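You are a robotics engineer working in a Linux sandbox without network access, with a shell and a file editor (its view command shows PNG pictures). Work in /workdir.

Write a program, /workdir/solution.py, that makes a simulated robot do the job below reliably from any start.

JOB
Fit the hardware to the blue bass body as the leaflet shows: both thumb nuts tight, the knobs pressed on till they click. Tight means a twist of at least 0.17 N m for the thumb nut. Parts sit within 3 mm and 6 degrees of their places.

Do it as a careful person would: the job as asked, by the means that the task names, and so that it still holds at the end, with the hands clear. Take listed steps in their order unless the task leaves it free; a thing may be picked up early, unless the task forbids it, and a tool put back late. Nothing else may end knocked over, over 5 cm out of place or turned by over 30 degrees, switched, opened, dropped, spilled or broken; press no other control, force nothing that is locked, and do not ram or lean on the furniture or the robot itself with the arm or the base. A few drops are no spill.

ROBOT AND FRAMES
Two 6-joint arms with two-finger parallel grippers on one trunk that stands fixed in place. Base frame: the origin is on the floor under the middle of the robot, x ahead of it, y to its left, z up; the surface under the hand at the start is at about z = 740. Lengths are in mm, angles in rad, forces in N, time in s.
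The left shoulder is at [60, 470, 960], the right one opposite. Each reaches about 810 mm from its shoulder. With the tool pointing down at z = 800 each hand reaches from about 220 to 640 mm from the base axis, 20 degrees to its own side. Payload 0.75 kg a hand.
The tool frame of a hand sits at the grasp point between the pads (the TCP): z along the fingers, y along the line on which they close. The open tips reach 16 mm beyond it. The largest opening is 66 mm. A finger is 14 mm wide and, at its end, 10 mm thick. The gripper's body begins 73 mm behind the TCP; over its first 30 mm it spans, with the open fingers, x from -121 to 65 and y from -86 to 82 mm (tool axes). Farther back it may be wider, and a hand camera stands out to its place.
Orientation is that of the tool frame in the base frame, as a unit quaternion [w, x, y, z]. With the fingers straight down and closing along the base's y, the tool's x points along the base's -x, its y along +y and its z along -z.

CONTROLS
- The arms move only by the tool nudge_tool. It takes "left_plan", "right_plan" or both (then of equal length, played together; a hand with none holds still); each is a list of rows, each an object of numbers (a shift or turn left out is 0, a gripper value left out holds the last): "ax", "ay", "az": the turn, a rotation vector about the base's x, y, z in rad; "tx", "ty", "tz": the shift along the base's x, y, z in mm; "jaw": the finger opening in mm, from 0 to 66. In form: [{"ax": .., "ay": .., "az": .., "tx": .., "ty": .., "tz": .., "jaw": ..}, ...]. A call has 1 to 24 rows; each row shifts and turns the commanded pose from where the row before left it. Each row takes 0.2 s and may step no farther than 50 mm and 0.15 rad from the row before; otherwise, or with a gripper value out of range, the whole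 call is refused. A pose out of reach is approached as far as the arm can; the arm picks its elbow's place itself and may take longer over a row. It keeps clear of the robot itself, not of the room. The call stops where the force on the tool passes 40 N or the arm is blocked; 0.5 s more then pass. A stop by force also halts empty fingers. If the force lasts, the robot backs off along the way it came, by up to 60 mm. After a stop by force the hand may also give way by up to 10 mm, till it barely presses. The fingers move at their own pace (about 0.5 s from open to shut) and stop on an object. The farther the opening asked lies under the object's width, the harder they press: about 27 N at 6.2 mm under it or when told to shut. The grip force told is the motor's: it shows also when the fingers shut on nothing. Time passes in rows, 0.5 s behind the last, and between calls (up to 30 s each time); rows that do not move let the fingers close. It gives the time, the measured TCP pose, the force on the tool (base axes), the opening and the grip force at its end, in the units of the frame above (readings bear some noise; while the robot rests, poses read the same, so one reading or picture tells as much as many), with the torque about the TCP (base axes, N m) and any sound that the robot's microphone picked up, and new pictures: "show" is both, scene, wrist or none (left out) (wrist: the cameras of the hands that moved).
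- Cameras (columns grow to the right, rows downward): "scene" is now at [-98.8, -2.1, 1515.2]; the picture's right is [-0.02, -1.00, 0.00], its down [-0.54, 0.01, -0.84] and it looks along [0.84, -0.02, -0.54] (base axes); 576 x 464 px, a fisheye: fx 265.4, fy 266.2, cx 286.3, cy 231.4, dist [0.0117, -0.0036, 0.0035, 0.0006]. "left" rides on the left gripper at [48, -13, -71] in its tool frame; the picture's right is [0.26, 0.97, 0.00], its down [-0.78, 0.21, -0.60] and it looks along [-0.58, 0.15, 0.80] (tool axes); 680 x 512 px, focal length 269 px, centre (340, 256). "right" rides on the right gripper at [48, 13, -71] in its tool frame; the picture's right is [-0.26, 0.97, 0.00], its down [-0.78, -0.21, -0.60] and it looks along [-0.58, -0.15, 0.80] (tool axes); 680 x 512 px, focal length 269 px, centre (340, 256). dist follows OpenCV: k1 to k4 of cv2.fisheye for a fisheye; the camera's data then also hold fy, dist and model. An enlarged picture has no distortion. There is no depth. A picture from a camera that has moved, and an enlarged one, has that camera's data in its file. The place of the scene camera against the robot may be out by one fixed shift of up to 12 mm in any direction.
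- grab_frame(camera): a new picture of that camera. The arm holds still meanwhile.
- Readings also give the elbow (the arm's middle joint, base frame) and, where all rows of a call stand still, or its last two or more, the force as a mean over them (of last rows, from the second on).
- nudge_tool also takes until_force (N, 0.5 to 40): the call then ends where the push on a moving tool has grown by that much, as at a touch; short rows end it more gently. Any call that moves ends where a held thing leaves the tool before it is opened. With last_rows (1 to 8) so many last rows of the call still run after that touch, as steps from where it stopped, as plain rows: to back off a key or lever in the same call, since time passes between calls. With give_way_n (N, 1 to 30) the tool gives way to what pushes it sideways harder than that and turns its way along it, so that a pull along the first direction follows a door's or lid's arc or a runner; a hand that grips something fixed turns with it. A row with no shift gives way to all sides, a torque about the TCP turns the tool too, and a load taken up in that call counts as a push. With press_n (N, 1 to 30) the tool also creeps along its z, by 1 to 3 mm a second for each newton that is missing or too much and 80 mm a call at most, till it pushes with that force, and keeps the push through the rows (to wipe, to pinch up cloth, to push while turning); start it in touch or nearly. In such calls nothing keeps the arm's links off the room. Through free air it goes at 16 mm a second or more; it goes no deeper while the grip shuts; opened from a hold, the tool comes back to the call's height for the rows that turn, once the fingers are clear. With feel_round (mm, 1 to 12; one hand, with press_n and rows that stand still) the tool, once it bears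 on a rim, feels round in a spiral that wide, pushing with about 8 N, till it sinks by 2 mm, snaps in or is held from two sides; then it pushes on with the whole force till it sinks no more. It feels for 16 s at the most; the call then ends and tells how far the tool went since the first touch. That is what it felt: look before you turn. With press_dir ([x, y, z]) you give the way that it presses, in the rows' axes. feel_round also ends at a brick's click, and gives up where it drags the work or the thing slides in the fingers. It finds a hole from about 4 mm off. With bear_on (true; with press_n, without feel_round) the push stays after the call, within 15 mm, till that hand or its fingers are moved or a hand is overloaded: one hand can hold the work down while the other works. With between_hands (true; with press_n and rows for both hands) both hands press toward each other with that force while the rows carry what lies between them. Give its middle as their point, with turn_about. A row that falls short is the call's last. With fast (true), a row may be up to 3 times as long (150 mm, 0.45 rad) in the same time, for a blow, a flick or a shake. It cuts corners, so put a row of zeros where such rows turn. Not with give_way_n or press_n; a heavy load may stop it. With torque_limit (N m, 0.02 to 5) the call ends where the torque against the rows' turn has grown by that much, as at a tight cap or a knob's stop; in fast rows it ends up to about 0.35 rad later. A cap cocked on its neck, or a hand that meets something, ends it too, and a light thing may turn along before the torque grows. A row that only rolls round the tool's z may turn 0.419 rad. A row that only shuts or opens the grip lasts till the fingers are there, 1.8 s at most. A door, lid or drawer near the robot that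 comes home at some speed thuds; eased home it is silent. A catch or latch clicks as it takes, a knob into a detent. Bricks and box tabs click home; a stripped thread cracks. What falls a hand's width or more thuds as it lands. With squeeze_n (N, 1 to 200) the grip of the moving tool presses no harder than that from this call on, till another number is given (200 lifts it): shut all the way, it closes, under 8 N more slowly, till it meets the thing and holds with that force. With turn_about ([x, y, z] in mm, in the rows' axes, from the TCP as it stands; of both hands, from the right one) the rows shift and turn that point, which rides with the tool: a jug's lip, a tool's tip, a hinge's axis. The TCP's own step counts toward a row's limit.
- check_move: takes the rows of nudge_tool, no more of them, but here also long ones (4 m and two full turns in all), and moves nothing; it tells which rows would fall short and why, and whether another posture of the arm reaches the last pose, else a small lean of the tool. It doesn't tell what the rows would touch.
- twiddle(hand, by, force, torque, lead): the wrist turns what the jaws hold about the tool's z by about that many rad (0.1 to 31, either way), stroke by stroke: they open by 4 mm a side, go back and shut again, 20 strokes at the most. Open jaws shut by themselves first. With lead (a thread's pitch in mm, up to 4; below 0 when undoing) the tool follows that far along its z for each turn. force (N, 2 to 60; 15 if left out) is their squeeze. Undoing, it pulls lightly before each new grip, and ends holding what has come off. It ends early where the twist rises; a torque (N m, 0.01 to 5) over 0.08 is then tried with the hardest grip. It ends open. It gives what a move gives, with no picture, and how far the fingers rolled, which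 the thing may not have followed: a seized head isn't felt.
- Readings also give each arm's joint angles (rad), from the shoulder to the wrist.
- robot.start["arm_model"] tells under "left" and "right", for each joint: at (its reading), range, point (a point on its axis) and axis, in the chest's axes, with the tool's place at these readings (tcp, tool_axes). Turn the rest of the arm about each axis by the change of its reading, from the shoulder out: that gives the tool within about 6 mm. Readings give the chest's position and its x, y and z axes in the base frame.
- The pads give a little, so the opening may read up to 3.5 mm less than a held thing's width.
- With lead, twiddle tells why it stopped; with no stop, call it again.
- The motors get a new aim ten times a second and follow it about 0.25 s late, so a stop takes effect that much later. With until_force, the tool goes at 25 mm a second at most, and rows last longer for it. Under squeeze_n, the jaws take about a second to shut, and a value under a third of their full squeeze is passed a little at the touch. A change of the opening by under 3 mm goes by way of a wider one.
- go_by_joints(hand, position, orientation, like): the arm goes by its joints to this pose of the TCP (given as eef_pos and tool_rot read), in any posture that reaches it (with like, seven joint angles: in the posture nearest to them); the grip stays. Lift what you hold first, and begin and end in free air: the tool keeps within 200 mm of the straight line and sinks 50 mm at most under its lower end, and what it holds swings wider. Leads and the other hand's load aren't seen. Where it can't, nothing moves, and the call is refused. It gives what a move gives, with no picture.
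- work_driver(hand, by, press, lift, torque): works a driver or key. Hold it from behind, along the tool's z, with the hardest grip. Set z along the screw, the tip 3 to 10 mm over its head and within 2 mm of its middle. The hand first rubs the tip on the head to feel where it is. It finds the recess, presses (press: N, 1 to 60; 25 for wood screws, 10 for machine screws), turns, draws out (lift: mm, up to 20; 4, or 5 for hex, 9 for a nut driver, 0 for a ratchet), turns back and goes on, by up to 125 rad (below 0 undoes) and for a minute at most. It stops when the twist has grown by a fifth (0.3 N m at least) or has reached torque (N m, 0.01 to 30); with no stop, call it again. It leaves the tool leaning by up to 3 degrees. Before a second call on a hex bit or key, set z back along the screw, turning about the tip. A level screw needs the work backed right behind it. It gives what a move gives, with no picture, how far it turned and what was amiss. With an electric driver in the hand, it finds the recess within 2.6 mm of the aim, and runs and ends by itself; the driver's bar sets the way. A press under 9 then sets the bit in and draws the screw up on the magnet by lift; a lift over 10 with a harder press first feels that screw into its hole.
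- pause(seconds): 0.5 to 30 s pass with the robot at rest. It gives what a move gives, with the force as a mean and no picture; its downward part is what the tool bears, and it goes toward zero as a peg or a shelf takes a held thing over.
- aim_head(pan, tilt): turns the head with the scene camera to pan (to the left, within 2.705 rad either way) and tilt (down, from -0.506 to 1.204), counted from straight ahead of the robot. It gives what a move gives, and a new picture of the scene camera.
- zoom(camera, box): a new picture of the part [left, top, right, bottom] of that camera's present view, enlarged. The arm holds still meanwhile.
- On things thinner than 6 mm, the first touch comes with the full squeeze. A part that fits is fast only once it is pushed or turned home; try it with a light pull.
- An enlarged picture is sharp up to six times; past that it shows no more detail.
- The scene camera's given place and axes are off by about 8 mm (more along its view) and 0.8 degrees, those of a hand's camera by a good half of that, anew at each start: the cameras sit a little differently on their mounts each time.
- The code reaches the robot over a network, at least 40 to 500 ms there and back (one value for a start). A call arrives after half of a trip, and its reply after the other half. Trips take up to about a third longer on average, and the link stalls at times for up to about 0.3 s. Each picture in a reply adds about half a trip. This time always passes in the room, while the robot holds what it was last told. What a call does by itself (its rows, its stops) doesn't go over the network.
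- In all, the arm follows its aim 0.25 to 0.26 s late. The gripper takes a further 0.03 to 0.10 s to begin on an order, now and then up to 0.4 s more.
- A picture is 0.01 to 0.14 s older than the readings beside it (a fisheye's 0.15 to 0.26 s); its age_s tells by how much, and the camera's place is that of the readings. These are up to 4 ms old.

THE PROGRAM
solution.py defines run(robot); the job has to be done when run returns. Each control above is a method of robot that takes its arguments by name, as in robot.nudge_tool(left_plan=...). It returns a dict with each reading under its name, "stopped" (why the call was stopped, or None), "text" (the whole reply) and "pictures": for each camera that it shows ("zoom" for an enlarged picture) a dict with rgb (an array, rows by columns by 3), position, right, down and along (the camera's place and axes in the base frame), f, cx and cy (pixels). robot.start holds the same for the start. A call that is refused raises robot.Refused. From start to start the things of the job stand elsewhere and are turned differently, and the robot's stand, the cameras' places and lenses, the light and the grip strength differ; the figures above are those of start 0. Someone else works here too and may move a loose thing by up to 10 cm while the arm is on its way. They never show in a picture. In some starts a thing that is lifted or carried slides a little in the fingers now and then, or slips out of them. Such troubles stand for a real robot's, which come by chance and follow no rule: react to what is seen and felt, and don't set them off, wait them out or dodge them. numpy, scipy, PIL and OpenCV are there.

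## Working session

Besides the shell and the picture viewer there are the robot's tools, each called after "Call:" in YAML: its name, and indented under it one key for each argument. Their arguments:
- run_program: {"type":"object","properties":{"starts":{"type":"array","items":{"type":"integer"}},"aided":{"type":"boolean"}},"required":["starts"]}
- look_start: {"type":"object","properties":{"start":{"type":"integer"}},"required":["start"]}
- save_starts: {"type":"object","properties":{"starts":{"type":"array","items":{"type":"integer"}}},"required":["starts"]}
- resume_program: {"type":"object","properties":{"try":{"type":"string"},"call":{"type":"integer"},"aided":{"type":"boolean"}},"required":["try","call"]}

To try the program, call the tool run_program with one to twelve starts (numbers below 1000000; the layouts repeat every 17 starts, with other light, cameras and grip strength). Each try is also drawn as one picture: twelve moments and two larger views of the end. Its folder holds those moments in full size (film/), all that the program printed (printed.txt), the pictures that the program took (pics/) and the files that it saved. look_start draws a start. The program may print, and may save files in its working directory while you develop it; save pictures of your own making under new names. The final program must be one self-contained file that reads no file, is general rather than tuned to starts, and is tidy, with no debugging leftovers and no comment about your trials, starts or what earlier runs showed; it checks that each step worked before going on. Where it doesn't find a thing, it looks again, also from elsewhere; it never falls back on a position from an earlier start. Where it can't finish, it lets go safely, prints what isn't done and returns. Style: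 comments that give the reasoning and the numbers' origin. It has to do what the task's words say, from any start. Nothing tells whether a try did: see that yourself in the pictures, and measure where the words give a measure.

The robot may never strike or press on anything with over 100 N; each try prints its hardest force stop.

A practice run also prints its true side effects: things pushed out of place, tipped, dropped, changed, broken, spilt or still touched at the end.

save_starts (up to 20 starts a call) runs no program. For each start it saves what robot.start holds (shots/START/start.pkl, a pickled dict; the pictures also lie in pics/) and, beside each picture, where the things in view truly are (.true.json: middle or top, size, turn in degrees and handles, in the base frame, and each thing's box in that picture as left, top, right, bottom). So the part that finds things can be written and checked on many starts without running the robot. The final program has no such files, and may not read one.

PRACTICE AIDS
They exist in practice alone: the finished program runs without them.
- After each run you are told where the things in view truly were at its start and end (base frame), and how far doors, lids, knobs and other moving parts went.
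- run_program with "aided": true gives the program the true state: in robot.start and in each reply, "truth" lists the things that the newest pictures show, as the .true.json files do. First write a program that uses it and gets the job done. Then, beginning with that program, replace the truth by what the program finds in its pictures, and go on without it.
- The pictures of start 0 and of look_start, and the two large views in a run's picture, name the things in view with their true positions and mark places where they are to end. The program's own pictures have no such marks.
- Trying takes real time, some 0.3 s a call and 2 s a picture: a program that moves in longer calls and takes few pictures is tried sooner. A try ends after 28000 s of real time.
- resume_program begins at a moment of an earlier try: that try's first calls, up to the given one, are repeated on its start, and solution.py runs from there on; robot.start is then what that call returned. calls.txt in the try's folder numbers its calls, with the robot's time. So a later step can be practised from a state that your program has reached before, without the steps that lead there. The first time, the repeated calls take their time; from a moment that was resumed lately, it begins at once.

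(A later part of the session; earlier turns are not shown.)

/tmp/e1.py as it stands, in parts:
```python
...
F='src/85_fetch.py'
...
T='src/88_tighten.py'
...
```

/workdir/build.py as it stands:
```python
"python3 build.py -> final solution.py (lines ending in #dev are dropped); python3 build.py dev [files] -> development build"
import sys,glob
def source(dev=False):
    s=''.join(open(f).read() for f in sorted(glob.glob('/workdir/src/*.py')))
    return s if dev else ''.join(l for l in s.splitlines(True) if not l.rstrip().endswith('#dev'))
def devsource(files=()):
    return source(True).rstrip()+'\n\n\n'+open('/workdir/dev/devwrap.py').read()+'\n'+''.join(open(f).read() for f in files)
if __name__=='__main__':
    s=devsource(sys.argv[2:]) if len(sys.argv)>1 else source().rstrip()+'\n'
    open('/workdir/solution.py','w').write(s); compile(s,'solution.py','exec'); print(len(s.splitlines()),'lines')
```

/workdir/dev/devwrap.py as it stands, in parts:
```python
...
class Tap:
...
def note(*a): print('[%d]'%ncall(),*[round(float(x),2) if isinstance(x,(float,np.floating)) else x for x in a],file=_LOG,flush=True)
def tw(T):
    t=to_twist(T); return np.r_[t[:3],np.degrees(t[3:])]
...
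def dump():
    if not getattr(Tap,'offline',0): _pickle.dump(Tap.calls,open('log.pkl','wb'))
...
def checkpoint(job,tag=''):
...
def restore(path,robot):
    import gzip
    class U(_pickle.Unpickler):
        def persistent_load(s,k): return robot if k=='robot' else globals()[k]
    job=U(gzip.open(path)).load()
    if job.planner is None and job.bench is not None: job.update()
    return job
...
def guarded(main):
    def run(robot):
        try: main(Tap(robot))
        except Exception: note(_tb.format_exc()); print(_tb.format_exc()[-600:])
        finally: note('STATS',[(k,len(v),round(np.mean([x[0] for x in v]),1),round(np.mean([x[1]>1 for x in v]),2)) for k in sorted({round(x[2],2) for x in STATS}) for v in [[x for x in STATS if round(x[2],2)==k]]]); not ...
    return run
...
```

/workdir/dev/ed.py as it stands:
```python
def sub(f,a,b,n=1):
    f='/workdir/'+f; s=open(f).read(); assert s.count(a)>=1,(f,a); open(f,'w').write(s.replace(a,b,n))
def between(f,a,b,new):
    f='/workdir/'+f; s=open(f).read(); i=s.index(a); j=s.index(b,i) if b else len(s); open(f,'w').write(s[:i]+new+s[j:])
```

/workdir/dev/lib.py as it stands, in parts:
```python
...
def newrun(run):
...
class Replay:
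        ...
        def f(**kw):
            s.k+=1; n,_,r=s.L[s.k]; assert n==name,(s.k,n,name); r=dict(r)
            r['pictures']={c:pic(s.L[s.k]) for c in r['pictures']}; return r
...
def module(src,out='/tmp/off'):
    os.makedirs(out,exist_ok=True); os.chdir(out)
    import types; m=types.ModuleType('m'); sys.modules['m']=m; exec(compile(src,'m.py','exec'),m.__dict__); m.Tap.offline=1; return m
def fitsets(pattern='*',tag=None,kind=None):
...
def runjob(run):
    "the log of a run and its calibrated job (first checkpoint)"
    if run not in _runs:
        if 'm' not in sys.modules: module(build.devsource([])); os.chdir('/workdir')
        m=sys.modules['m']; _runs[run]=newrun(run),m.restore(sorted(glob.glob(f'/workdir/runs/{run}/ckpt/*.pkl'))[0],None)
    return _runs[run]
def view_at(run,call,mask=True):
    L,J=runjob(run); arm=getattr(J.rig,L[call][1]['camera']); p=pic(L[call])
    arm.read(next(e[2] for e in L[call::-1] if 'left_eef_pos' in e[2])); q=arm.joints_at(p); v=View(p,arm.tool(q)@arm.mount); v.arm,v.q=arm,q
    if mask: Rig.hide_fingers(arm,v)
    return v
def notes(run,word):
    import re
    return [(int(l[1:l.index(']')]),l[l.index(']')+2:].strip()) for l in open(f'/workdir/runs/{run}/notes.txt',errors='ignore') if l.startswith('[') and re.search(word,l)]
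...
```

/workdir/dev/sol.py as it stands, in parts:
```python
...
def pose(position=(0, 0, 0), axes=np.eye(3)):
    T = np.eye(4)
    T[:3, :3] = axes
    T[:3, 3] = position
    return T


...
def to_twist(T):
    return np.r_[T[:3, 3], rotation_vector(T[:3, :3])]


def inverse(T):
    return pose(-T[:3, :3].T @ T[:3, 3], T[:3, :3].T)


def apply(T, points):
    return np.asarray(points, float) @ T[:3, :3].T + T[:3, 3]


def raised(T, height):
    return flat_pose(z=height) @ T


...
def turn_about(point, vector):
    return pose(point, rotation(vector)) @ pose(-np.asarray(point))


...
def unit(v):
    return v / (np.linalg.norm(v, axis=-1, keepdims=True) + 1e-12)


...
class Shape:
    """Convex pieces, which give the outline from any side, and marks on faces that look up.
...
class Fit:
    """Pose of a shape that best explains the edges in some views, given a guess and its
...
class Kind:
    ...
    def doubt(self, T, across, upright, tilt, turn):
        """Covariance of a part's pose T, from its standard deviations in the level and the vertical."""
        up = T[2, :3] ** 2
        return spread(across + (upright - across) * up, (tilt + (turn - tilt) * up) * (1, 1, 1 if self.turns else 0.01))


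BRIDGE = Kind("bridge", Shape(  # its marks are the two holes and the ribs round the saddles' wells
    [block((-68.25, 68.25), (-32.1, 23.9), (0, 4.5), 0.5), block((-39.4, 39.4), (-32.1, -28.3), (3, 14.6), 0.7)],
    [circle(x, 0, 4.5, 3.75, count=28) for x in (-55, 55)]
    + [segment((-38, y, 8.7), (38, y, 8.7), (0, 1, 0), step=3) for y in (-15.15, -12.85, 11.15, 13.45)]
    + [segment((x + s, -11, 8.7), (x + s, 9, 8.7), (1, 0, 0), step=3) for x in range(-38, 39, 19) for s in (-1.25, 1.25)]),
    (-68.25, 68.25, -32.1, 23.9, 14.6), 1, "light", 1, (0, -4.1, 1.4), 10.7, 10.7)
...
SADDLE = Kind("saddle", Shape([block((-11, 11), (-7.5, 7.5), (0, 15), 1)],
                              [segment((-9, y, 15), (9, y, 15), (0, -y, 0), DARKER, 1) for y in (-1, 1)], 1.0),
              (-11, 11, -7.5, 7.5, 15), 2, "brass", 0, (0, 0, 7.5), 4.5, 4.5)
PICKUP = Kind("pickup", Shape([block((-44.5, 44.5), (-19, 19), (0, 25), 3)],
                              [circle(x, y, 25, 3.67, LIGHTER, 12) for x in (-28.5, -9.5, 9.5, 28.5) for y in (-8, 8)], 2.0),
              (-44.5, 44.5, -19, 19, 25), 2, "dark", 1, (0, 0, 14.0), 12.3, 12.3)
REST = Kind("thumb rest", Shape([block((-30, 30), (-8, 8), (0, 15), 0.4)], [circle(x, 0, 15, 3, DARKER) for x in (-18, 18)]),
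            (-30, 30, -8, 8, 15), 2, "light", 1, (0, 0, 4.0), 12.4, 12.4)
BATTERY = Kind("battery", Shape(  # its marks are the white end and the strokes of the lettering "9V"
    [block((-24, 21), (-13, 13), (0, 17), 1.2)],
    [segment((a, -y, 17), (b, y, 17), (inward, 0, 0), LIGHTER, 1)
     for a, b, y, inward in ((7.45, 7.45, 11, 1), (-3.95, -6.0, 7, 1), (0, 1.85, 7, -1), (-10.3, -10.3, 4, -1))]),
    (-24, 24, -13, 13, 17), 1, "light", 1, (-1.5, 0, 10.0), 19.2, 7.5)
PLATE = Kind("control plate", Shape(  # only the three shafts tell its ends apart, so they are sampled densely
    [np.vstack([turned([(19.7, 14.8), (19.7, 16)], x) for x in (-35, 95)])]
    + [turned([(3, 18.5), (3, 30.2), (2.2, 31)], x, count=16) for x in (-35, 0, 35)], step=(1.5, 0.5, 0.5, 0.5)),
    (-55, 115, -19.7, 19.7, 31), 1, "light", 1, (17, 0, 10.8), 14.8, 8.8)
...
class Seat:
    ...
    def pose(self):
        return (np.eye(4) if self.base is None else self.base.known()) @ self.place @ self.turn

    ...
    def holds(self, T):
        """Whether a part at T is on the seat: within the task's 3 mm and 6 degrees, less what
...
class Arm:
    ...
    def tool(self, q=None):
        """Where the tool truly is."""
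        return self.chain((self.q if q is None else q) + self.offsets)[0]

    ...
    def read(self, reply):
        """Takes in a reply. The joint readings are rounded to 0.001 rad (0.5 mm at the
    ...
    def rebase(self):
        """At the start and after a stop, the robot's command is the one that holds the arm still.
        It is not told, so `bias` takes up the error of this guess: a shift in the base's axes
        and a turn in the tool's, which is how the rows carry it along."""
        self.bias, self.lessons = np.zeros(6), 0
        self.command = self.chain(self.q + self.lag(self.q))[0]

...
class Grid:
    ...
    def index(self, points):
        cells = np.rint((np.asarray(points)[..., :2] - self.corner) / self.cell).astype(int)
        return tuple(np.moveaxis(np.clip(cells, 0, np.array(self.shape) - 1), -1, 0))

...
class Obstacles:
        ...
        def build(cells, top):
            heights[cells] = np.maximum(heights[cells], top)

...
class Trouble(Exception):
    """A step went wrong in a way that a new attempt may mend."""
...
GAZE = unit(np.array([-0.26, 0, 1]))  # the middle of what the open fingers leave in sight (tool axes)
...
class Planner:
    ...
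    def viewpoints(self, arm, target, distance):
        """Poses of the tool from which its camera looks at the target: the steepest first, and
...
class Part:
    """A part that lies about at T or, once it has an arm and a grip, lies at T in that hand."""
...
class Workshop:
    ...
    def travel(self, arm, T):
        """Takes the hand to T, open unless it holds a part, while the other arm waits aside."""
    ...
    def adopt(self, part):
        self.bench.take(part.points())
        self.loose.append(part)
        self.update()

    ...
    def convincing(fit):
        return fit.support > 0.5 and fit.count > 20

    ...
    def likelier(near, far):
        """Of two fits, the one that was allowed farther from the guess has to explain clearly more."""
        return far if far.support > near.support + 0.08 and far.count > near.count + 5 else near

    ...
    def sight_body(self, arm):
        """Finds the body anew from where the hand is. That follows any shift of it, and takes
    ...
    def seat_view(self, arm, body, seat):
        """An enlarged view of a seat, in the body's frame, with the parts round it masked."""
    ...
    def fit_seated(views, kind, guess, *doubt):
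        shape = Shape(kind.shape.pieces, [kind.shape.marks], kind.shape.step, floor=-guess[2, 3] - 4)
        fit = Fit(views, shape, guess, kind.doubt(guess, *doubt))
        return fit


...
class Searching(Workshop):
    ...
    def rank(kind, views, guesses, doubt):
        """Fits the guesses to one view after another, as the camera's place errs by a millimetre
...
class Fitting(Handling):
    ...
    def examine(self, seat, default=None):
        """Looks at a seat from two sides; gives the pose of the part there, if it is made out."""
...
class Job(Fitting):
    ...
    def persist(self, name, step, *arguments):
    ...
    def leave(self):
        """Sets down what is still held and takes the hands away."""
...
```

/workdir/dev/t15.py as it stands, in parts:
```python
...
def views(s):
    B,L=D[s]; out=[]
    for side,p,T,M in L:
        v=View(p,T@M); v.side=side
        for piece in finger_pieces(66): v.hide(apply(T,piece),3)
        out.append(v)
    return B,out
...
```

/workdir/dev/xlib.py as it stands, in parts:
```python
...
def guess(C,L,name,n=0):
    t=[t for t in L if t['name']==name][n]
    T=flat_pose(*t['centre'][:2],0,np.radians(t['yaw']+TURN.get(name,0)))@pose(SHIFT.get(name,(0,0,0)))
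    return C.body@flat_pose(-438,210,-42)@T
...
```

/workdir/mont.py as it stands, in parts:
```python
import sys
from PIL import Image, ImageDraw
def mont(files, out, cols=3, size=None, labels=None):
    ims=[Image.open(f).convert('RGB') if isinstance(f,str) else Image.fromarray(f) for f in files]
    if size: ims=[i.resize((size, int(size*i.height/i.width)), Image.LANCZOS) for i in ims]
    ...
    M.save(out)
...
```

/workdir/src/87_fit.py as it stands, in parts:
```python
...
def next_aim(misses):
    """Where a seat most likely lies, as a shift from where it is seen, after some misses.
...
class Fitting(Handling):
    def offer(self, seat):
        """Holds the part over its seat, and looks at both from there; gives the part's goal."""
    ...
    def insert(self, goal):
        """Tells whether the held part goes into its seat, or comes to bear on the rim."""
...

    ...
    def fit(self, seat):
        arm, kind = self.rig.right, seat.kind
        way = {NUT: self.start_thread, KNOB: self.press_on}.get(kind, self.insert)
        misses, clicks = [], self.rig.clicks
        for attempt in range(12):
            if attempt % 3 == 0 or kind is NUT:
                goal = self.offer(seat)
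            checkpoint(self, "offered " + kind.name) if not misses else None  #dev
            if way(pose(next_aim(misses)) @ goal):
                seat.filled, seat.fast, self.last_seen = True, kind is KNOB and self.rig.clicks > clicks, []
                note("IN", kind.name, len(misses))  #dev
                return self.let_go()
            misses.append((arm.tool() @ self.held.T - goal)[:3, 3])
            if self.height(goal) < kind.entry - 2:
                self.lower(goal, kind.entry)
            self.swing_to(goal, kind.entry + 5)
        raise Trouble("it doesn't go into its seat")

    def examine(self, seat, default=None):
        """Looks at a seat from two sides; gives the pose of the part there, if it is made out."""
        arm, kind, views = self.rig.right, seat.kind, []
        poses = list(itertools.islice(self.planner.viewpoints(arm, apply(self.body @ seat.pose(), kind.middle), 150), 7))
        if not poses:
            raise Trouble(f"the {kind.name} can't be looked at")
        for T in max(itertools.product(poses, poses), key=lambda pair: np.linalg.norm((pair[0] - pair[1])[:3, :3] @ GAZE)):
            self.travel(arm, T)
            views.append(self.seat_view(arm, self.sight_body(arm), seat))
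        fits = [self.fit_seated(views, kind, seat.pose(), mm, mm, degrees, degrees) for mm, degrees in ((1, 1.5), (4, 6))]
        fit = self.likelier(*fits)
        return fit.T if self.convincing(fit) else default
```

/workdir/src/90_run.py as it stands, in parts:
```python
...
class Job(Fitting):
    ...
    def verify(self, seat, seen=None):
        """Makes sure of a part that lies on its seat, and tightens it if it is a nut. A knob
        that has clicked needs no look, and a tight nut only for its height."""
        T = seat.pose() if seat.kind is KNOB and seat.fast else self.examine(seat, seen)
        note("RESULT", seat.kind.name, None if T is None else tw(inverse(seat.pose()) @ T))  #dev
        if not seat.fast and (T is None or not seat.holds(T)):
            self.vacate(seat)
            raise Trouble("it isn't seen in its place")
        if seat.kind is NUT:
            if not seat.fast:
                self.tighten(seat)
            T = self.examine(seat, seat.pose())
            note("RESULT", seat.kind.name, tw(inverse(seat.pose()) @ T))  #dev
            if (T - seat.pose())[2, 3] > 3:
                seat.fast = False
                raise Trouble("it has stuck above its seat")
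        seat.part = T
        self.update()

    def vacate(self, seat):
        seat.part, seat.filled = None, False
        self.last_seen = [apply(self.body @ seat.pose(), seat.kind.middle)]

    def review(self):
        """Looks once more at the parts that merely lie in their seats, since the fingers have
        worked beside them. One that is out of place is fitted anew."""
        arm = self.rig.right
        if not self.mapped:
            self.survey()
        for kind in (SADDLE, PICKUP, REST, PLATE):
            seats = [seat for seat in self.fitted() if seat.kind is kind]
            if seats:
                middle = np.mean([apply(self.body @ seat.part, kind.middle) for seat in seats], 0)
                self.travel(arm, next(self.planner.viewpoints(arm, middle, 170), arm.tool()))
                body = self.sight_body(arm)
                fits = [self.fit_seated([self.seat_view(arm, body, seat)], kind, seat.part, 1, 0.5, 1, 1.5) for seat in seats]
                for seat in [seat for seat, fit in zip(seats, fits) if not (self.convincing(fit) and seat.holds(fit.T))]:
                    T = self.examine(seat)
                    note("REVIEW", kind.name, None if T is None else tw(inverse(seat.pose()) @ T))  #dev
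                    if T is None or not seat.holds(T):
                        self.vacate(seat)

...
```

```bash
cd /workdir && cat > dev/t60.py <<'EOF'
# rebuilds the two views of each examine() of some runs
from lib import *
m=module(build.devsource([])); m.note=m.draw=lambda *a:None; os.chdir('/workdir')
out=[]
for run in sorted(os.path.basename(p) for p in glob.glob('/workdir/runs/'+sys.argv[1])):
    L,_=runjob(run); ck=sorted(glob.glob(f'/workdir/runs/{run}/ckpt/*.pkl'))
    for c,l in notes(run,'RESULT (?!knob|thumb nut)'):
        J=m.restore([f for f in ck if int(f[-8:-4])<c][-1],None); seat=next(s for s in J.seats if s.part is None); J.held=None; seat.filled=True
        J.loose=[p for p in J.loose]
        z=[k for k in range(c,c-15,-1) if L[k][0]=='zoom'][:2][::-1]; views=[]
        for k in z:
            seq=[k-1,k]; J.rig.look=lambda *a,**kw:view_at(run,seq.pop(0)); v=J.seat_view(J.rig.right,J.sight_body(J.rig.right),seat)
            views.append(dict(jpg=cv2.imencode('.png',v.rgb)[1],f=v.f,centre=v.centre,camera=v.camera,open=np.packbits(v.open)))
        out.append(dict(tag='examine',run=run,call=c,kind=seat.kind.name,T=seat.pose(),views=views,was=l))
pickle.dump(out,open('/workdir/dev/fits_ex%s.pkl'%sys.argv[2],'wb')); print(len(out))
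EOF
cd dev && time python3 -W ignore t60.py '026_*' 26 2>&1 | tail -5
```

```text
80
real	1m52.871s
user	2m0.954s
sys	0m5.275s
```

```bash
cd /workdir/dev && cat > t61.py <<'EOF'
from lib import *
import time
K={k.name:k for k in (BRIDGE,SADDLE,PICKUP,REST,BATTERY,PLATE)}
def fs(views,kind,guess,*doubt):
    shape=Shape(kind.shape.pieces,[kind.shape.marks],kind.shape.step,floor=-guess[2,3]-4); return Fit(views,shape,guess,kind.doubt(guess,*doubt))
t=time.time()
for d in fitsets('ex26'):
    kind=K[d['kind']]; T=d['T']; V=d['views']
    near=fs(V,kind,T,1,1,1.5,1.5); wide=fs(V,kind,T,4,4,6,6); F=[wide]
    for axis in np.vstack([np.eye(2,3),-np.eye(2,3)]):
        rise=min(kind.entry,6); ang=rise/(kind.size[:2]@abs(axis[1::-1]))
        G=raised(T,rise/2)@turn_about(kind.middle*(1,1,0),axis*ang); F.append(fs(V,kind,G,2,2,3,3))
    b=max(F,key=lambda f:f.count-f.missed)
    if kind is SADDLE or b.support>near.support+.02:
        print(d['run'][9:],d['call'],kind.name,'%.2f %d'%(near.support,near.count),' '.join('%.2f'%f.support for f in F),b.count,tw(inverse(T)@b.T).round(1))
print(time.time()-t)
EOF
python3 -W ignore t61.py
```

```text
Traceback (most recent call last):
  File "/workdir/dev/t61.py", line 15, in <module>
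    print(d['run'][9:],d['call'],kind.name,'%.2f %d'%(near.support,near.count),' '.join('%.2f'%f.support for f in F),b.count,tw(inverse(T)@b.T).round(1))
                                                                                                                             ^^
NameError: name 'tw' is not defined. Did you mean: 't'?
```

```bash
cd /workdir/dev && cat >> lib.py <<'EOF'
def tw(T):
    t=to_twist(T); return np.r_[t[:3],np.degrees(t[3:])]
EOF
python3 -W ignore t61.py
```

```text
80 410 saddle 0.92 208 0.93 0.64 0.92 0.78 0.80 209 [-0.7  1.3  1.4  2.1 -1.1  0. ]
80 492 saddle 0.86 195 0.86 0.77 0.80 0.80 0.79 195 [ 0.5 -0.8  0.3  0.1 -1.  -0. ]
80 546 saddle 0.75 170 0.84 0.80 0.83 0.77 0.86 195 [ 0.9  0.9  0.4  2.6 -5.9 -0.2]
80 605 saddle 0.92 209 0.87 0.92 0.85 0.80 0.87 208 [ 0.6  1.2  0.8  2.8 -2.6 -0.2]
81 397 saddle 0.84 191 0.85 0.62 0.71 0.86 0.85 197 [ -0.5  -3.7   2.2 -14.5  -0.7  -0.2]
81 452 saddle 0.89 203 0.89 0.86 0.89 0.83 0.75 203 [ 0.5 -0.2 -0.2 -0.5  0.2 -0.1]
81 512 saddle 0.90 205 0.90 0.84 0.75 0.76 0.81 206 [ 0.5  0.8  0.2  0.   0.2 -0.2]
81 570 saddle 0.96 219 0.96 0.75 0.89 0.81 0.87 217 [ 0.4  0.8  0.6  0.6 -0.4  0.3]
81 624 pickup 0.93 334 0.99 0.97 0.92 0.98 0.98 355 [ 0.  -0.4 -0.8 -0.6  0.1  0.2]
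81 672 pickup 0.80 288 0.78 0.84 0.80 0.79 0.80 303 [-0.2  0.7 -1.   0.9  0.1 -0.2]
82 160 bridge 0.71 641 0.73 0.76 0.72 0.73 0.73 718 [-0.4  0.3  0.2  1.7  0.1  0.1]
82 454 saddle 0.88 201 0.88 0.79 0.74 0.73 0.86 200 [ 0.4 -0.8 -1.5 -0.4 -0.7 -0.1]
82 488 saddle 0.87 182 0.87 0.78 0.78 0.76 0.68 182 [-0.4  0.7  0.8  1.3 -1.4  0.2]
82 551 saddle 0.66 151 0.68 0.55 0.67 0.91 0.67 179 [  0.1  -4.    2.7 -22.8   2.2  -0.5]
82 599 saddle 0.98 207 0.98 0.80 0.89 0.81 0.80 207 [ 0.3  0.5 -0.2  0.9 -2.   0.1]
83 410 saddle 0.89 203 0.89 0.90 0.88 0.81 0.89 206 [-0.   3.6 -0.4 13.5 -0.5 -0. ]
83 483 saddle 0.98 222 0.97 0.91 0.86 0.87 0.92 221 [ 0.5 -0.1  0.3 -1.2 -0.2 -0.1]
83 540 saddle 0.95 215 0.95 0.73 0.86 0.86 0.86 215 [ 0.3  0.4  0.5 -0.3  0.4 -0.5]
83 619 saddle 0.94 214 0.94 0.88 0.81 0.84 0.79 214 [-0.2  0.1  0.6  0.9 -0.2 -0.2]
83 829 battery 0.88 191 0.92 0.93 0.88 0.89 0.92 204 [-0.9  0.5 -1.   1.4 -0.5 -1.2]
84 407 saddle 0.86 195 0.88 0.86 0.74 0.75 0.84 199 [-0.3 -0.3 -2.   0.2 -0.8 -0.1]
84 456 saddle 0.85 193 0.85 0.67 0.80 0.78 0.72 192 [ 0.6  0.3  0.2  0.7  0.1 -0.1]
84 597 saddle 0.88 199 0.88 0.83 0.80 0.70 0.80 199 [ 0.6 -0.5  0.1 -0.6 -0.8 -0.1]
84 651 saddle 0.95 215 0.95 0.79 0.94 0.68 0.87 215 [-0.5 -0.5 -0.4 -0.2 -0.2 -0.2]
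84 851 battery 0.77 158 0.83 0.80 0.75 0.62 0.81 170 [ 0.2  0.1 -1.3  0.2  0.3 -0.5]
85 133 bridge 0.81 720 0.81 0.85 0.84 0.85 0.81 761 [ 0.8 -0.2 -0.2  1.1  0.2 -0.1]
85 392 saddle 0.86 195 0.86 0.78 0.84 0.76 0.86 195 [-0.1  0.7 -1.1  0.3  0.5 -0.1]
85 444 saddle 0.98 206 0.98 0.85 0.91 0.79 0.91 206 [ 0.8  0.3  0.7  0.6  0.5 -0. ]
85 526 saddle 0.95 217 0.95 0.90 0.81 0.87 0.95 217 [ 0.6 -0.1  0.6  0.2  0.6 -0.1]
85 631 saddle 0.98 224 0.98 0.89 0.96 0.86 0.93 224 [0.7 0.  0.5 0.4 0.5 0.1]
85 696 pickup 0.95 341 0.97 0.98 0.95 0.98 0.99 358 [ 0.1 -0.  -0.7  0.1 -0.1  0. ]
86 134 bridge 0.85 778 0.87 0.87 0.87 0.87 0.87 799 [-0.2 -0.7 -0.   0.3  0.3  0.1]
86 363 saddle 0.95 215 0.94 0.79 0.81 0.83 0.79 213 [-0.6  0.6 -0.9 -0.2 -0.9  0.1]
86 413 saddle 0.79 179 0.82 0.73 0.77 0.79 0.74 186 [-0.3  1.2  0.2  7.1 -0.9  0.1]
86 466 saddle 0.92 192 0.92 0.84 0.97 0.93 0.94 202 [ 0.6 -0.5  0.3 -0.1 -0.2 -0.2]
86 564 saddle 0.89 202 0.89 0.85 0.85 0.81 0.84 201 [0.  0.7 0.5 0.2 0.3 0. ]
87 433 saddle 0.90 205 0.90 0.78 0.71 0.74 0.86 204 [-0.  -0.6  0.9 -2.  -2.1 -0. ]
87 484 saddle 0.94 213 0.94 0.82 0.86 0.81 0.86 213 [-0.3 -1.1 -0.2 -2.8  1.  -0.1]
87 534 saddle 0.89 202 0.89 0.78 0.85 0.81 0.80 202 [ 0.4 -0.5  0.2 -0.9  0.3 -0.1]
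87 585 saddle 0.95 216 0.89 0.78 0.83 0.90 0.86 204 [-0.4 -1.2  0.2 -3.9  1.2 -0.3]
87 640 pickup 0.84 304 0.92 0.93 0.86 0.84 0.86 336 [-0.6  0.4 -0.9  1.   0.2 -0.3]
87 692 pickup 0.85 305 0.86 0.83 0.83 0.82 0.88 318 [ 0.2  0.5 -0.6 -0.   0.3  0.6]
113.08497023582458
```

```bash
cd /workdir/dev && cat > t62.py <<'EOF'
from lib import *
import time
K={k.name:k for k in (BRIDGE,SADDLE,PICKUP,REST,BATTERY,PLATE)}
def fs(views,kind,guess,*doubt):
    shape=Shape(kind.shape.pieces,[kind.shape.marks],kind.shape.step,floor=-guess[2,3]-4); return Fit(views,shape,guess,kind.doubt(guess,*doubt))
t=time.time(); O={}
for d in fitsets('ex26',kind='saddle'):
    kind=K[d['kind']]; T=d['T']; V=d['views']; H=[T]
    for axis in np.vstack([np.eye(2,3),-np.eye(2,3)]):
        rise=5; ang=rise/(kind.size[:2]@abs(axis[1::-1]))
        H.append(raised(T,rise/2)@turn_about(kind.middle*(1,1,0),axis*ang))
    S=np.array([[fs([v],kind,G,1 if G is T else 2,.7,.7 if G is T else 2,1.5).support for v in V] for G in H])
    g=[unit(inverse(T)[:3,:3]@(apply(T,kind.middle)-v.camera[:3,3]))[:2].round(1) for v in V]
    print(d['run'][9:],d['call'],S[0].round(2),'%.2f'%S[0].mean(),S[1:].mean(1).round(2),'%.2f'%(S[1:].mean(1).max()-S[0].mean()),*g)
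EOF
python3 -W ignore t62.py; cd ..; for r in runs/02[46]_*; do grep -a -B3 "IN saddle" $r/notes.txt | grep -a "lined\|dipped" | sed 's/.*\(lined up\|dipped\) *\[//; s/\]//' | awk -v r=${r:14} '{printf "%s:%.1f,%.1f ",NR%2?"L":"D",$1,$2} END{print r}'; done
```

```text
80 410 [0.97 0.97] 0.97 [0.76 0.85 0.85 0.95] -0.02 [ 0.2 -0.1] [-0.2  0.1]
80 492 [0.97 0.99] 0.98 [0.88 0.92 0.77 0.87] -0.07 [-0.2  0.1] [ 0.2 -0.1]
80 546 [1.   0.98] 0.99 [0.76 0.88 0.86 0.97] -0.02 [-0.2  0.1] [ 0.2 -0.1]
80 605 [0.99 0.95] 0.97 [0.76 0.87 0.83 0.88] -0.09 [ 0.2 -0.1] [-0.2  0.1]
81 397 [0.96 0.97] 0.96 [0.86 0.83 0.88 0.89] -0.07 [-0.2  0.1] [ 0.2 -0.1]
81 452 [0.97 0.97] 0.97 [0.87 0.91 0.79 0.78] -0.07 [ 0.2 -0.1] [-0.2  0.1]
81 512 [0.97 0.99] 0.98 [0.73 0.9  0.89 0.83] -0.08 [ 0.2 -0.1] [-0.2  0.1]
81 570 [0.97 0.99] 0.98 [0.77 0.91 0.86 0.87] -0.07 [ 0.2 -0.1] [-0.2  0.1]
82 454 [0.98 0.97] 0.98 [0.87 0.85 0.81 0.79] -0.11 [ 0.2 -0.1] [-0.2  0.2]
82 488 [0.89 0.94] 0.92 [0.77 0.75 0.8  0.87] -0.05 [ 0.2 -0.1] [-0.2  0.1]
82 551 [0.63 0.87] 0.75 [0.66 0.7  0.82 0.68] 0.07 [0.1 0.2] [-0.2 -0.2]
82 599 [0.98 0.97] 0.98 [0.79 0.83 0.81 0.8 ] -0.14 [ 0.2 -0.1] [-0.2  0.2]
83 410 [0.92 0.98] 0.95 [0.91 0.96 0.86 0.85] 0.00 [-0.2  0.1] [ 0.2 -0.2]
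83 483 [1.   0.96] 0.98 [0.81 0.91 0.89 0.89] -0.07 [ 0.2 -0.1] [-0.2  0.1]
83 540 [0.99 0.96] 0.98 [0.76 0.92 0.92 0.9 ] -0.06 [ 0.2 -0.2] [-0.2  0.1]
83 619 [0.99 0.97] 0.98 [0.92 0.86 0.9  0.93] -0.05 [-0.2  0.1] [ 0.2 -0.1]
84 407 [0.82 0.99] 0.91 [0.81 0.86 0.75 0.8 ] -0.05 [ 0.2 -0.1] [-0.2  0.1]
84 456 [0.95 0.99] 0.97 [0.86 0.76 0.75 0.78] -0.11 [ 0.2 -0.1] [-0.2  0.1]
84 597 [0.98 0.97] 0.98 [0.83 0.84 0.78 0.82] -0.14 [-0.2  0.1] [ 0.2 -0.1]
84 651 [0.97 0.92] 0.95 [0.76 0.8  0.8  0.86] -0.09 [-0.2  0.1] [ 0.2 -0.1]
85 392 [0.96 0.99] 0.98 [0.92 0.93 0.92 0.82] -0.05 [-0.2  0.1] [ 0.2 -0.1]
85 444 [0.97 0.98] 0.98 [0.86 0.85 0.82 0.89] -0.09 [ 0.2 -0.1] [-0.2  0.1]
85 526 [0.96 0.98] 0.97 [0.91 0.89 0.78 0.89] -0.07 [ 0.2 -0.2] [-0.2  0.1]
85 631 [0.96 0.98] 0.97 [0.78 0.85 0.81 0.89] -0.08 [ 0.2 -0.2] [-0.2  0.1]
86 363 [0.97 0.96] 0.96 [0.74 0.93 0.83 0.92] -0.03 [-0.2  0.1] [ 0.3 -0.1]
86 413 [0.97 0.98] 0.98 [0.83 0.89 0.75 0.89] -0.08 [-0.2  0.1] [ 0.2 -0.1]
86 466 [0.92 0.97] 0.94 [0.89 0.85 0.77 0.84] -0.05 [0.1 0.2] [-0.1 -0.2]
86 564 [0.98 0.95] 0.96 [0.88 0.9  0.9  0.96] -0.01 [-0.2  0.1] [ 0.2 -0.1]
87 433 [0.9  0.95] 0.93 [0.85 0.86 0.7  0.89] -0.03 [ 0.2 -0.1] [-0.2  0.1]
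87 484 [0.93 0.95] 0.94 [0.82 0.89 0.84 0.87] -0.05 [-0.2  0.1] [ 0.2 -0.1]
87 534 [1.   0.97] 0.99 [0.85 0.89 0.79 0.88] -0.09 [ 0.2 -0.1] [-0.3  0.1]
87 585 [0.97 0.97] 0.97 [0.81 0.89 0.84 0.96] -0.01 [-0.2  0.1] [ 0.2 -0.1]
L:0.3,-0.4 D:-0.6,-1.1 L:0.9,1.4 D:0.1,0.9 L:0.3,-0.3 D:0.1,-1.0 L:-0.4,0.1 D:0.1,0.3 64
L:0.8,0.3 D:0.6,0.7 L:-0.2,-0.2 D:-0.7,-0.5 L:0.1,-0.1 D:-0.5,-0.1 L:-0.2,-0.4 D:0.6,1.0 65
L:0.2,0.2 D:0.5,-1.1 L:-0.2,0.0 D:-0.1,0.9 L:0.1,1.4 D:-0.2,0.6 L:-0.1,-0.0 D:-0.1,0.9 66
L:0.3,0.0 D:0.8,-1.6 L:-0.4,-0.3 D:0.5,-0.3 L:0.1,-0.2 D:0.6,-0.3 L:0.0,-0.2 D:0.4,-0.5 67
L:0.3,0.0 D:-0.5,0.9 L:-0.2,0.8 D:-0.2,0.5 L:0.2,0.2 D:-0.3,-0.4 L:0.0,-1.0 D:0.0,-0.8 68
L:0.2,0.1 D:0.5,-1.8 L:0.2,0.3 D:-0.7,0.9 L:-0.1,-0.4 D:1.0,0.1 L:-0.3,-0.1 D:0.7,-0.0 69
70
71
L:-0.0,-0.3 D:-0.8,0.7 L:-0.1,-0.2 D:-0.2,-0.5 L:-0.1,0.4 D:0.8,-0.8 L:-0.4,-0.2 D:-0.4,0.1 80
L:-0.4,0.3 D:0.5,-0.2 L:0.4,-0.3 D:0.7,1.0 L:-0.1,0.0 D:0.4,0.7 L:0.5,-0.3 D:0.0,2.1 81
L:0.4,0.1 D:-0.4,1.5 L:-0.2,-0.2 D:-0.1,1.8 L:0.1,-0.3 D:-0.7,-2.2 L:-0.4,0.1 D:0.5,0.1 82
L:0.3,-0.2 D:0.1,-0.9 L:-0.1,0.1 D:0.1,0.7 L:0.2,-0.3 D:0.6,0.7 L:0.4,-0.1 D:-0.3,-0.7 83
L:-0.3,-0.4 D:-0.7,0.0 L:-0.5,0.9 D:-0.8,-0.0 L:-0.2,-0.4 D:0.9,0.5 L:-0.3,0.1 D:0.2,0.2 84
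L:-0.5,0.4 D:0.5,-0.6 L:-0.3,-0.4 D:0.7,0.4 L:-0.2,-0.5 D:0.9,0.7 L:-0.1,-0.4 D:-0.3,-0.5 85
L:0.1,0.1 D:0.0,-0.7 L:0.2,-0.6 D:0.3,-0.5 L:0.3,-0.3 D:-0.3,-0.5 L:-0.0,0.4 D:1.5,-0.8 86
L:-0.1,-0.0 D:-0.4,0.7 L:-0.3,-0.3 D:0.1,-1.1 L:0.1,-0.1 D:-0.1,0.3 L:-0.1,-0.3 D:-0.1,0.5 87
```

```bash
cd /workdir/dev && cat > t63.py <<'EOF'
from lib import *
import time
t=time.time(); O={}; M=[]
for d in fitsets('ex26',kind='saddle'):
    kind=SADDLE; T=d['T']; V=d['views']; H=[T]+[raised(T,2.1)@turn_about(kind.middle,np.radians(a)) for a in ((19,0,0),(-19,0,0),(0,11,0),(0,-11,0))]
    R=[Searching.rank(kind,V,[G],(1.3,.7,1,1.5))[0] for G in H]
    S=np.array([a/(a+b) for a,b,_ in R]); k=1+S[1:].argmax()
    F=np.array([[Fit([v],kind.shape,G,kind.doubt(G,1.3,.7,1,1.5)).support for v in V] for G in H]).mean(1)
    print(d['run'][9:],d['call'],S.round(2),'%.2f'%(S[k]-S[0]),'%.2f'%(F[1:].max()-F[0]),tw(inverse(T)@R[0][2]).round(1),tw(inverse(T)@R[k][2]).round(1) if S[k]>S[0]-.03 else '')
for d in fitsets('ex26'):
    kind={k.name:k for k in (BRIDGE,SADDLE,PICKUP,REST,BATTERY,PLATE)}[d['kind']]; T=d['T']; shape=Shape(kind.shape.pieces,[kind.shape.marks],kind.shape.step,floor=-T[2,3]-4)
    O.setdefault(kind.name,[]).append(min(Fit([v],shape,T,kind.doubt(T,1.3,.7,1,1.5)).support for v in d['views']))
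for k in O: print(k,np.sort(O[k])[:8])
EOF
python3 -W ignore t63.py
```

```text
80 410 [0.97 0.71 0.75 0.92 0.93] -0.04 -0.04 [-1.   0.9 -0.  -0.2  0.5  0. ] 
80 492 [0.96 0.79 0.77 0.95 0.92] -0.02 -0.04 [ 0.5 -0.8  0.2  0.2 -0.9 -0. ] [-1.  -0.8  0.2  0.2  8.1 -0.4]
80 546 [0.97 0.8  0.81 0.84 0.96] -0.01 -0.02 [-0.8  0.9  1.9  2.4  0.3 -0.1] [ 0.8  0.9  1.5  2.4 -9.1  0.4]
80 605 [0.96 0.76 0.81 0.95 0.89] -0.01 -0.05 [ 0.5  0.4  0.6 -0.2 -0.6 -0.4] [-2.   0.5  0.1 -0.4  9.8  0.3]
81 397 [0.96 0.66 0.81 0.81 0.91] -0.05 -0.07 [-0.4  0.4  0.   2.2 -0.5 -0.1] 
81 452 [0.97 0.77 0.84 0.95 0.83] -0.02 -0.07 [ 0.6 -0.7  0.3 -2.4  0.6 -0. ] [-0.4 -0.8  1.5 -2.1  9.7  0.7]
81 512 [0.99 0.75 0.84 0.88 0.92] -0.07 -0.11 [ 0.5  0.9  0.  -0.1  0.  -0.3] 
81 570 [0.98 0.74 0.84 0.94 0.85] -0.04 -0.09 [ 0.4  0.8  0.1 -0.  -0.2  0.1] 
82 454 [0.98 0.88 0.77 0.84 0.82] -0.10 -0.10 [ 1.2 -1.  -0.1 -0.3 -2.  -0.1] 
82 488 [0.95 0.86 0.82 0.71 0.87] -0.08 -0.07 [ 0.2  0.8 -0.4  0.9 -1.5  0.2] 
82 551 [0.69 0.49 0.86 0.67 0.74] 0.17 0.22 [ 1.4  0.9 -0.1 -2.2 -1.3  0.1] [ -0.1  -4.1   0.2 -21.1   0.5  -0.7]
82 599 [0.99 0.84 0.82 0.87 0.82] -0.12 -0.13 [ 0.2  0.6 -0.6  0.6 -1.9  0. ] 
83 410 [0.96 0.9  0.86 0.91 0.91] -0.04 -0.08 [-0.1  0.5 -0.1  1.3 -0.5 -0.1] 
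83 483 [0.98 0.89 0.93 0.92 0.89] -0.06 -0.06 [ 0.6 -0.2  0.7 -1.4  0.2 -0.1] 
83 540 [0.99 0.89 0.9  0.88 0.88] -0.09 -0.08 [ 0.4  0.6 -0.4 -0.3  1.7 -0.2] 
83 619 [0.98 0.9  0.89 0.85 0.89] -0.09 -0.06 [-0.7  0.4  1.3  1.7  0.2 -0.3] 
84 407 [0.91 0.79 0.82 0.72 0.8 ] -0.09 -0.09 [-0.8 -0.3 -1.1  0.7  0.7 -0.2] 
84 456 [0.96 0.85 0.76 0.81 0.81] -0.12 -0.13 [ 0.5  0.4 -0.7  0.3 -0.  -0.2] 
84 597 [0.97 0.8  0.84 0.86 0.82] -0.11 -0.11 [ 0.7 -0.5 -0.5 -0.4 -0.4 -0.1] 
84 651 [0.97 0.8  0.84 0.87 0.89] -0.08 -0.07 [-0.7 -0.5  0.2 -0.5  1.2 -0.3] 
85 392 [0.97 0.93 0.92 0.93 0.84] -0.04 -0.05 [ 0.9  0.8  0.  -0.1 -0.3 -0.2] 
85 444 [0.98 0.78 0.79 0.9  0.91] -0.07 -0.05 [ 0.7  0.3  0.2  0.2  0.  -0.1] 
85 526 [0.97 0.88 0.89 0.87 0.9 ] -0.08 -0.06 [ 0.7 -0.1  0.6  0.3 -0.1 -0.2] 
85 631 [0.97 0.74 0.86 0.9  0.88] -0.07 -0.04 [ 0.7  0.   0.1  0.1 -0.1 -0.1] 
86 363 [0.88 0.63 0.77 0.93 0.92] 0.05 -0.02 [-0.8  1.5  0.3  1.8 -0.8  0. ] [-4.2  1.5  2.9  1.2 10.3 -0.6]
86 413 [0.98 0.79 0.74 0.92 0.83] -0.07 -0.04 [-0.5 -0.6  0.4 -0.   0.6 -0. ] 
86 466 [0.92 0.81 0.77 0.87 0.9 ] -0.03 -0.07 [ 0.6 -0.5  0.2 -0.  -0.5 -0.2] [ 1.5 -0.1  2.4 -0.6 -9.2  1.1]
86 564 [0.97 0.71 0.81 0.91 0.93] -0.04 -0.03 [-0.4  1.1  0.7  1.8 -2.2  0.2] 
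87 433 [0.92 0.85 0.71 0.87 0.84] -0.04 -0.08 [-0.1 -0.6  0.8 -2.   0.1  0.1] 
87 484 [0.95 0.83 0.72 0.85 0.88] -0.07 -0.08 [-0.4 -0.4  0.  -0.   0.4 -0.1] 
87 534 [0.99 0.85 0.62 0.95 0.87] -0.04 -0.07 [ 0.4 -0.8  0.5 -2.2  1.3  0.1] 
87 585 [0.98 0.78 0.83 0.89 0.92] -0.06 -0.05 [-0.2 -0.2 -0.6  0.4 -0.9 -0.5] 
bridge [0.75 0.76 0.78 0.78 0.78 0.8  0.88 0.89]
saddle [0.5  0.83 0.89 0.91 0.92 0.94 0.94 0.95]
pickup [0.95 0.95 0.96 0.97 0.97 0.98 0.98 0.98]
thumb rest [0.95 0.95 0.96 0.96 0.98 0.98 0.98 0.98]
battery [0.78 0.84 0.88 0.89 0.96 0.97 0.98 0.98]
control plate [0.88 0.91 0.92 0.93 0.93 0.93 0.94 0.95]
```

```bash
cd /workdir && cat > /tmp/e4.py <<'EOF'
import sys; sys.path.insert(0,'/workdir/dev')
from ed import *
F='src/87_fit.py'
between(F,"        for attempt in range(12):","            checkpoint(self","        for _ in range(10):\n            goal = self.offer(seat)\n")
between(F,"    def examine(",None,'''    def examine(self, seat, default=None):
        """Looks at a seat from two sides; gives the pose of the part there, if it is made out."""
        arm, kind, views = self.rig.right, seat.kind, []
        poses = self.planner.viewpoints(arm, apply(self.body @ seat.pose(), kind.middle), 150)
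        poses = list(itertools.islice(poses, 14 if kind is SADDLE else 7))
        if not poses:
            raise Trouble(f"the {kind.name} can't be looked at")
        for T in max(itertools.product(poses, poses), key=lambda pair: np.linalg.norm((pair[0] - pair[1])[:3, :3] @ GAZE)):
            self.travel(arm, T)
            views.append(self.seat_view(arm, self.sight_body(arm), seat))
        guess = self.perch(seat, views) if kind is SADDLE else seat.pose()
        fit = self.likelier(*[self.fit_seated(views, kind, guess, mm, mm, turn, turn) for mm, turn in ((1, 1.5), (4, 6))])
        return fit.T if self.convincing(fit) else default

    @staticmethod
    def perch(seat, views):
        """A saddle may perch on a rib, with a side or an end, and have its top nearly in place
        all the same. Each view is tried on its own for that, as they differ by as much."""
        def support(T):
            return np.mean([Fit([view], SADDLE.shape, T, SADDLE.doubt(T, 1.3, 0.7, 1, 1.5)).support for view in views])

        turns = np.radians([(19, 0, 0), (-19, 0, 0), (0, 11, 0), (0, -11, 0)])
        perched = max((raised(seat.pose(), 2.1) @ turn_about(SADDLE.middle, turn) for turn in turns), key=support)
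        note("perch", support(seat.pose()), support(perched), tw(inverse(seat.pose()) @ perched)[3:])  #dev
        return perched if support(perched) > support(seat.pose()) + 0.04 else seat.pose()
''')
R='src/90_run.py'
sub(R,"""            self.vacate(seat)
            raise Trouble""","""            self.vacate(seat, T)
            raise Trouble""")
between(R,"    def vacate(","    def review(",'''    def vacate(self, seat, T):
        """The seat's part is loose again: at T in the body's frame, or nobody knows where."""
        seat.part, seat.filled = None, False
        if T is None:
            self.last_seen = [apply(self.body @ seat.pose(), seat.kind.middle)]
        else:
            self.adopt(Part(seat.kind, self.body @ T))

''')
sub(R,"                        self.vacate(seat)\n","                        self.vacate(seat, T)\n")
sub(R,"if not (self.convincing(fit) and seat.holds(fit.T))]","if fit.support < 0.7 or not seat.holds(fit.T)]")
EOF
python3 /tmp/e4.py; cat > dev/t64.py <<'EOF'
from lib import *
for run,side,a,b in (('026_start80','left',415,421),('026_start81','right',917,924)):
    L=newrun(run); print(np.array(L[0][2]['arm_model'][side]['range'])[[1,3]])
    for k in range(a,b):
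        r=L[k][2]
        if side+'_eef_pos' in r: print(k,r[side+'_joint angles'],r[side+'_eef_pos'],r[side+'_ft_force'],r[side+'_elbow'])
EOF
cd dev; python3 t64.py; ./n.sh 026_start80 421 492 150 | grep -v seated; ./n.sh 026_start81 924 970 150
```

```text
[[-1.82  1.22]
 [ 0.03  3.11]]
415 [0.641, 1.005, 0.0, 0.88, -0.539, 0.827, -2.227] [634.3, 135.3, 816.6] [-11.8, 8.2, 3.2] [291.0, 298.2, 1073.3]
417 [0.642, 1.079, 0.0, 0.878, -0.578, 0.759, -2.18] [635.0, 134.2, 775.2] [1.7, -1.0, 3.6] [292.2, 294.1, 1047.1]
418 [0.642, 1.107, 0.0, 0.878, -0.595, 0.738, -2.161] [633.7, 134.6, 759.6] [-11.1, 7.3, 7.9] [295.1, 292.4, 1040.1]
419 [0.642, 1.11, 0.0, 0.846, -0.597, 0.759, -2.159] [638.0, 133.2, 767.5] [-10.7, 8.9, 3.1] [298.5, 293.2, 1041.5]
420 [0.644, 1.11, 0.0, 0.85, -0.592, 0.757, -2.154] [637.5, 132.8, 766.5] [2.7, -1.3, 1.0] [298.5, 293.2, 1041.5]
[[-1.82  1.22]
 [ 0.03  3.11]]
917 [0.103, 1.073, 0.0, 0.667, 0.148, 1.056, 2.684] [709.7, -377.3, 814.1] [-17.0, -1.8, 1.5] [352.5, -440.3, 1053.4]
919 [0.101, 1.145, 0.0, 0.651, 0.157, 1.007, 2.677] [710.8, -377.1, 776.5] [-14.9, -1.5, 2.5] [355.4, -442.4, 1031.0]
920 [0.101, 1.173, 0.0, 0.658, 0.162, 0.969, 2.67] [711.5, -377.4, 758.6] [5.0, 0.2, 4.8] [357.3, -436.7, 1019.4]
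921 [0.101, 1.169, 0.0, 0.646, 0.157, 0.986, 2.674] [711.8, -377.6, 763.6] [-11.8, -1.0, 0.5] [357.9, -441.1, 1023.3]
922 [0.101, 1.171, 0.0, 0.658, 0.157, 0.972, 2.674] [710.7, -378.1, 758.5] [13.7, 1.6, 1.3] [358.7, -440.3, 1022.8]
923 [0.101, 1.169, 0.0, 0.635, 0.157, 0.988, 2.676] [714.0, -377.2, 767.0] [7.1, 0.6, 1.2] [358.7, -440.3, 1022.8]
[421] TROUBLE saddle something is in the hand's way
[429] direct saddle [642.37 138.15 739.4 0. 0. 106.99] 2.67 None
[429] relay left 7.6 4.91 [340. 0. 781.4 0. 0. 80. ] tilt 36.0 lands 0.0 0
[431] hover saddle [0.91] 107 [ 0.12 -0.64 -1.78 0.94 -0.15 0.1 ]
[435] grip at [-0.2 -0.01 0.21 -0.17 -0.27 -0.08]
[436] width 20.8 32.6
[439] held saddle 1.0 88 [-0.02 0.95 1.14 0.5 -0.09 0.15] 20.8
[439] held saddle 1.0 88 [-0.17 0.91 1.12 0.52 0.16 -0.24] 20.8
[442] set down [-1.42 -0.08 -0.75 0.32 0.24 0.07]
[450] direct saddle [341.42 0.08 781.4 0. 0. 79.93] 2.67 2.84
[453] hover saddle [0.99] 114 [ 1.81 0.05 0.25 -0.58 0.21 0.4 ]
[458] grip at [ 0.16 -0.54 -0.06 0.05 0.1 -0.16]
[459] width 20.9 32.9
[464] held saddle 1.0 85 [-0.06 -1.7 0.91 0.27 -0.05 -0.1 ] 20.9
[464] held saddle 1.0 85 [-0.01 -1.73 1.02 0.35 -0.49 -0.33] 20.9
[464] slip [ 1.35 0.07 -0.9 ] [ 0.05 -0.27 0.1 ]
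[465] lined up [ 0.42 -0.43 -1.37 0.47 -0.5 0.03]
[466] dipped [ 0.73 -2.03 3.39 -1.11 -0.89 -0.01]
[467] dipped [ 0.65 -1.97 3.25 -1.23 -0.94 -0.01]
[471] lined up [0.3 0.31 0.36 0.53 0.15 0.03]
[472] dipped [ 0.24 -1.67 3.57 -0.24 -0.77 -0.08]
[473] dipped [ 0.16 -1.69 3.5 -0.31 -0.8 -0.07]
[480] lined up [-0.05 -0.24 0.33 0.5 0.19 0. ]
[481] dipped [-0.21 -0.47 2.59 0.02 -0.66 -0.04]
[482] lowered -2.0 [ 0.18 -0.37 -0.51 0.05 -0.39 0.07]
[482] IN saddle 2
[492] RESULT saddle [ 0.44 -0.78 0.31 0.14 -0.95 -0.03]
[924] TROUBLE knob something is in the hand's way
[931] direct knob [ 710. -378.57 740.18 0. -0. -180. ] 0.0 7.27
[931] relay right 3.26 3.23 [ 460. -520. 740.18 0. -0. 180. ] tilt 33.0 lands 0.0 0
[933] hover knob [0.91] 85 [-0.74 -0.74 0.69 -0.08 -0.02 -0. ]
[943] grip at [-1.23 0.77 -0.96 0.4 -0.48 0.13]
[944] width 18.7 32.7
[947] held knob 1.0 62 [ 1.14 0.86 -0.63 -0.38 0.23 -0.01] 18.7
[947] held knob 1.0 62 [ 1.18 0.87 -0.61 -0.6 0.08 -0.31] 18.7
[949] set down [-1.33 -0.83 -1.39 -0.08 0.26 0.21]
[957] direct knob [ 461.33 -519.17 740.18 0. 0. 179.79] 0.0 0.07
[959] hover knob [0.8] 70 [-1.16 -0.66 -0.46 -0.09 -0.1 0. ]
[962] grip at [ 0.64 0.8 0.09 0.22 0.12 -0.15]
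[963] width 19.0 33.5
[968] seated control plate 0.91 162 [-0.07 0.18 -0.57 0.17 -0.49 -0.23] sd [0.11 0.08 0.19 0.26 0.12 0.06]
[969] held knob 0.98 54 [ 0.38 0.42 0.48 0.43 -0.37 0. ] 18.9
[969] held knob 0.98 54 [ 0.37 0.42 -0.19 2.24 -2.29 0.99] 18.9
[969] slip [ 0.17 0.11 -0.4 ] [-0.11 0.55 -0. ]
```

```bash
cd /workdir && cat > /tmp/e5.py <<'EOF'
import sys; sys.path.insert(0,'/workdir/dev')
from ed import *
F='src/87_fit.py'
sub(F,"            if way(pose(next_aim(misses)) @ goal):","            aim = next_aim(misses)\n            if way(pose(aim) @ goal):")
sub(F,"            misses.append((arm.tool() @ self.held.T - goal)[:3, 3])\n","            # It has met the rim somewhere between the aim and where the push has left it.\n            misses.append((aim + (arm.tool() @ self.held.T - goal)[:3, 3]) / 2)\n")
EOF
python3 /tmp/e5.py; sed -n 538,548p runs/026_start82/calls.txt | cut -c1-100; ls runs/026_start82/ckpt | tr '\n' ' '; cat > dev/x15.py <<'EOF'
# resumes just after a part was let go on its seat, from the checkpoint of its offer
def main(robot):
    run,ck,call=open('/workdir/dev/resume.txt').read().split(); Tap.base=int(call)
    J=restore('/workdir/runs/%s/ckpt/%04d.pkl'%(run,int(ck)),robot)
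    for a in J.rig.arms: a.read(robot.start); a.rebase()
    seat=next(s for s in J.seats if s.part is None); J.held=None; seat.filled=True; J.last_seen=[]
    for s in J.seats[J.seats.index(seat):7]: J.persist(s.kind.name,J.complete,s)
    J.review(); J.leave()
run=guarded(main)
EOF
echo "026_start82 538 544" > dev/resume.txt; python3 build.py dev dev/x15.py
```

```text
538 1015.7 s zoom
539 1018.6 s nudge_tool
540 1020.2 s nudge_tool
541 1021.2 s nudge_tool
542 1022.1 s nudge_tool
543 1023.3 s nudge_tool
544 1025.0 s nudge_tool
545 1026.8 s nudge_tool
546 1026.9 s grab_frame
547 1027.2 s zoom
548 1032.8 s nudge_tool
0109.pkl 0146.pkl 0160.pkl 0194.pkl 0274.pkl 0332.pkl 0401.pkl 0437.pkl 0454.pkl 0473.pkl 0488.pkl 0538.pkl 0551.pkl 0585.pkl 0599.pkl 0638.pkl 0659.pkl 0694.pkl 0708.pkl 0750.pkl 0776.pkl 0790.pkl 0805.pkl 0820.pkl 0835.pkl 0851.pkl 0868.pkl 0884.pkl 0903.pkl 0919.pkl 0936.pkl 0947.pkl 2538 lines
```

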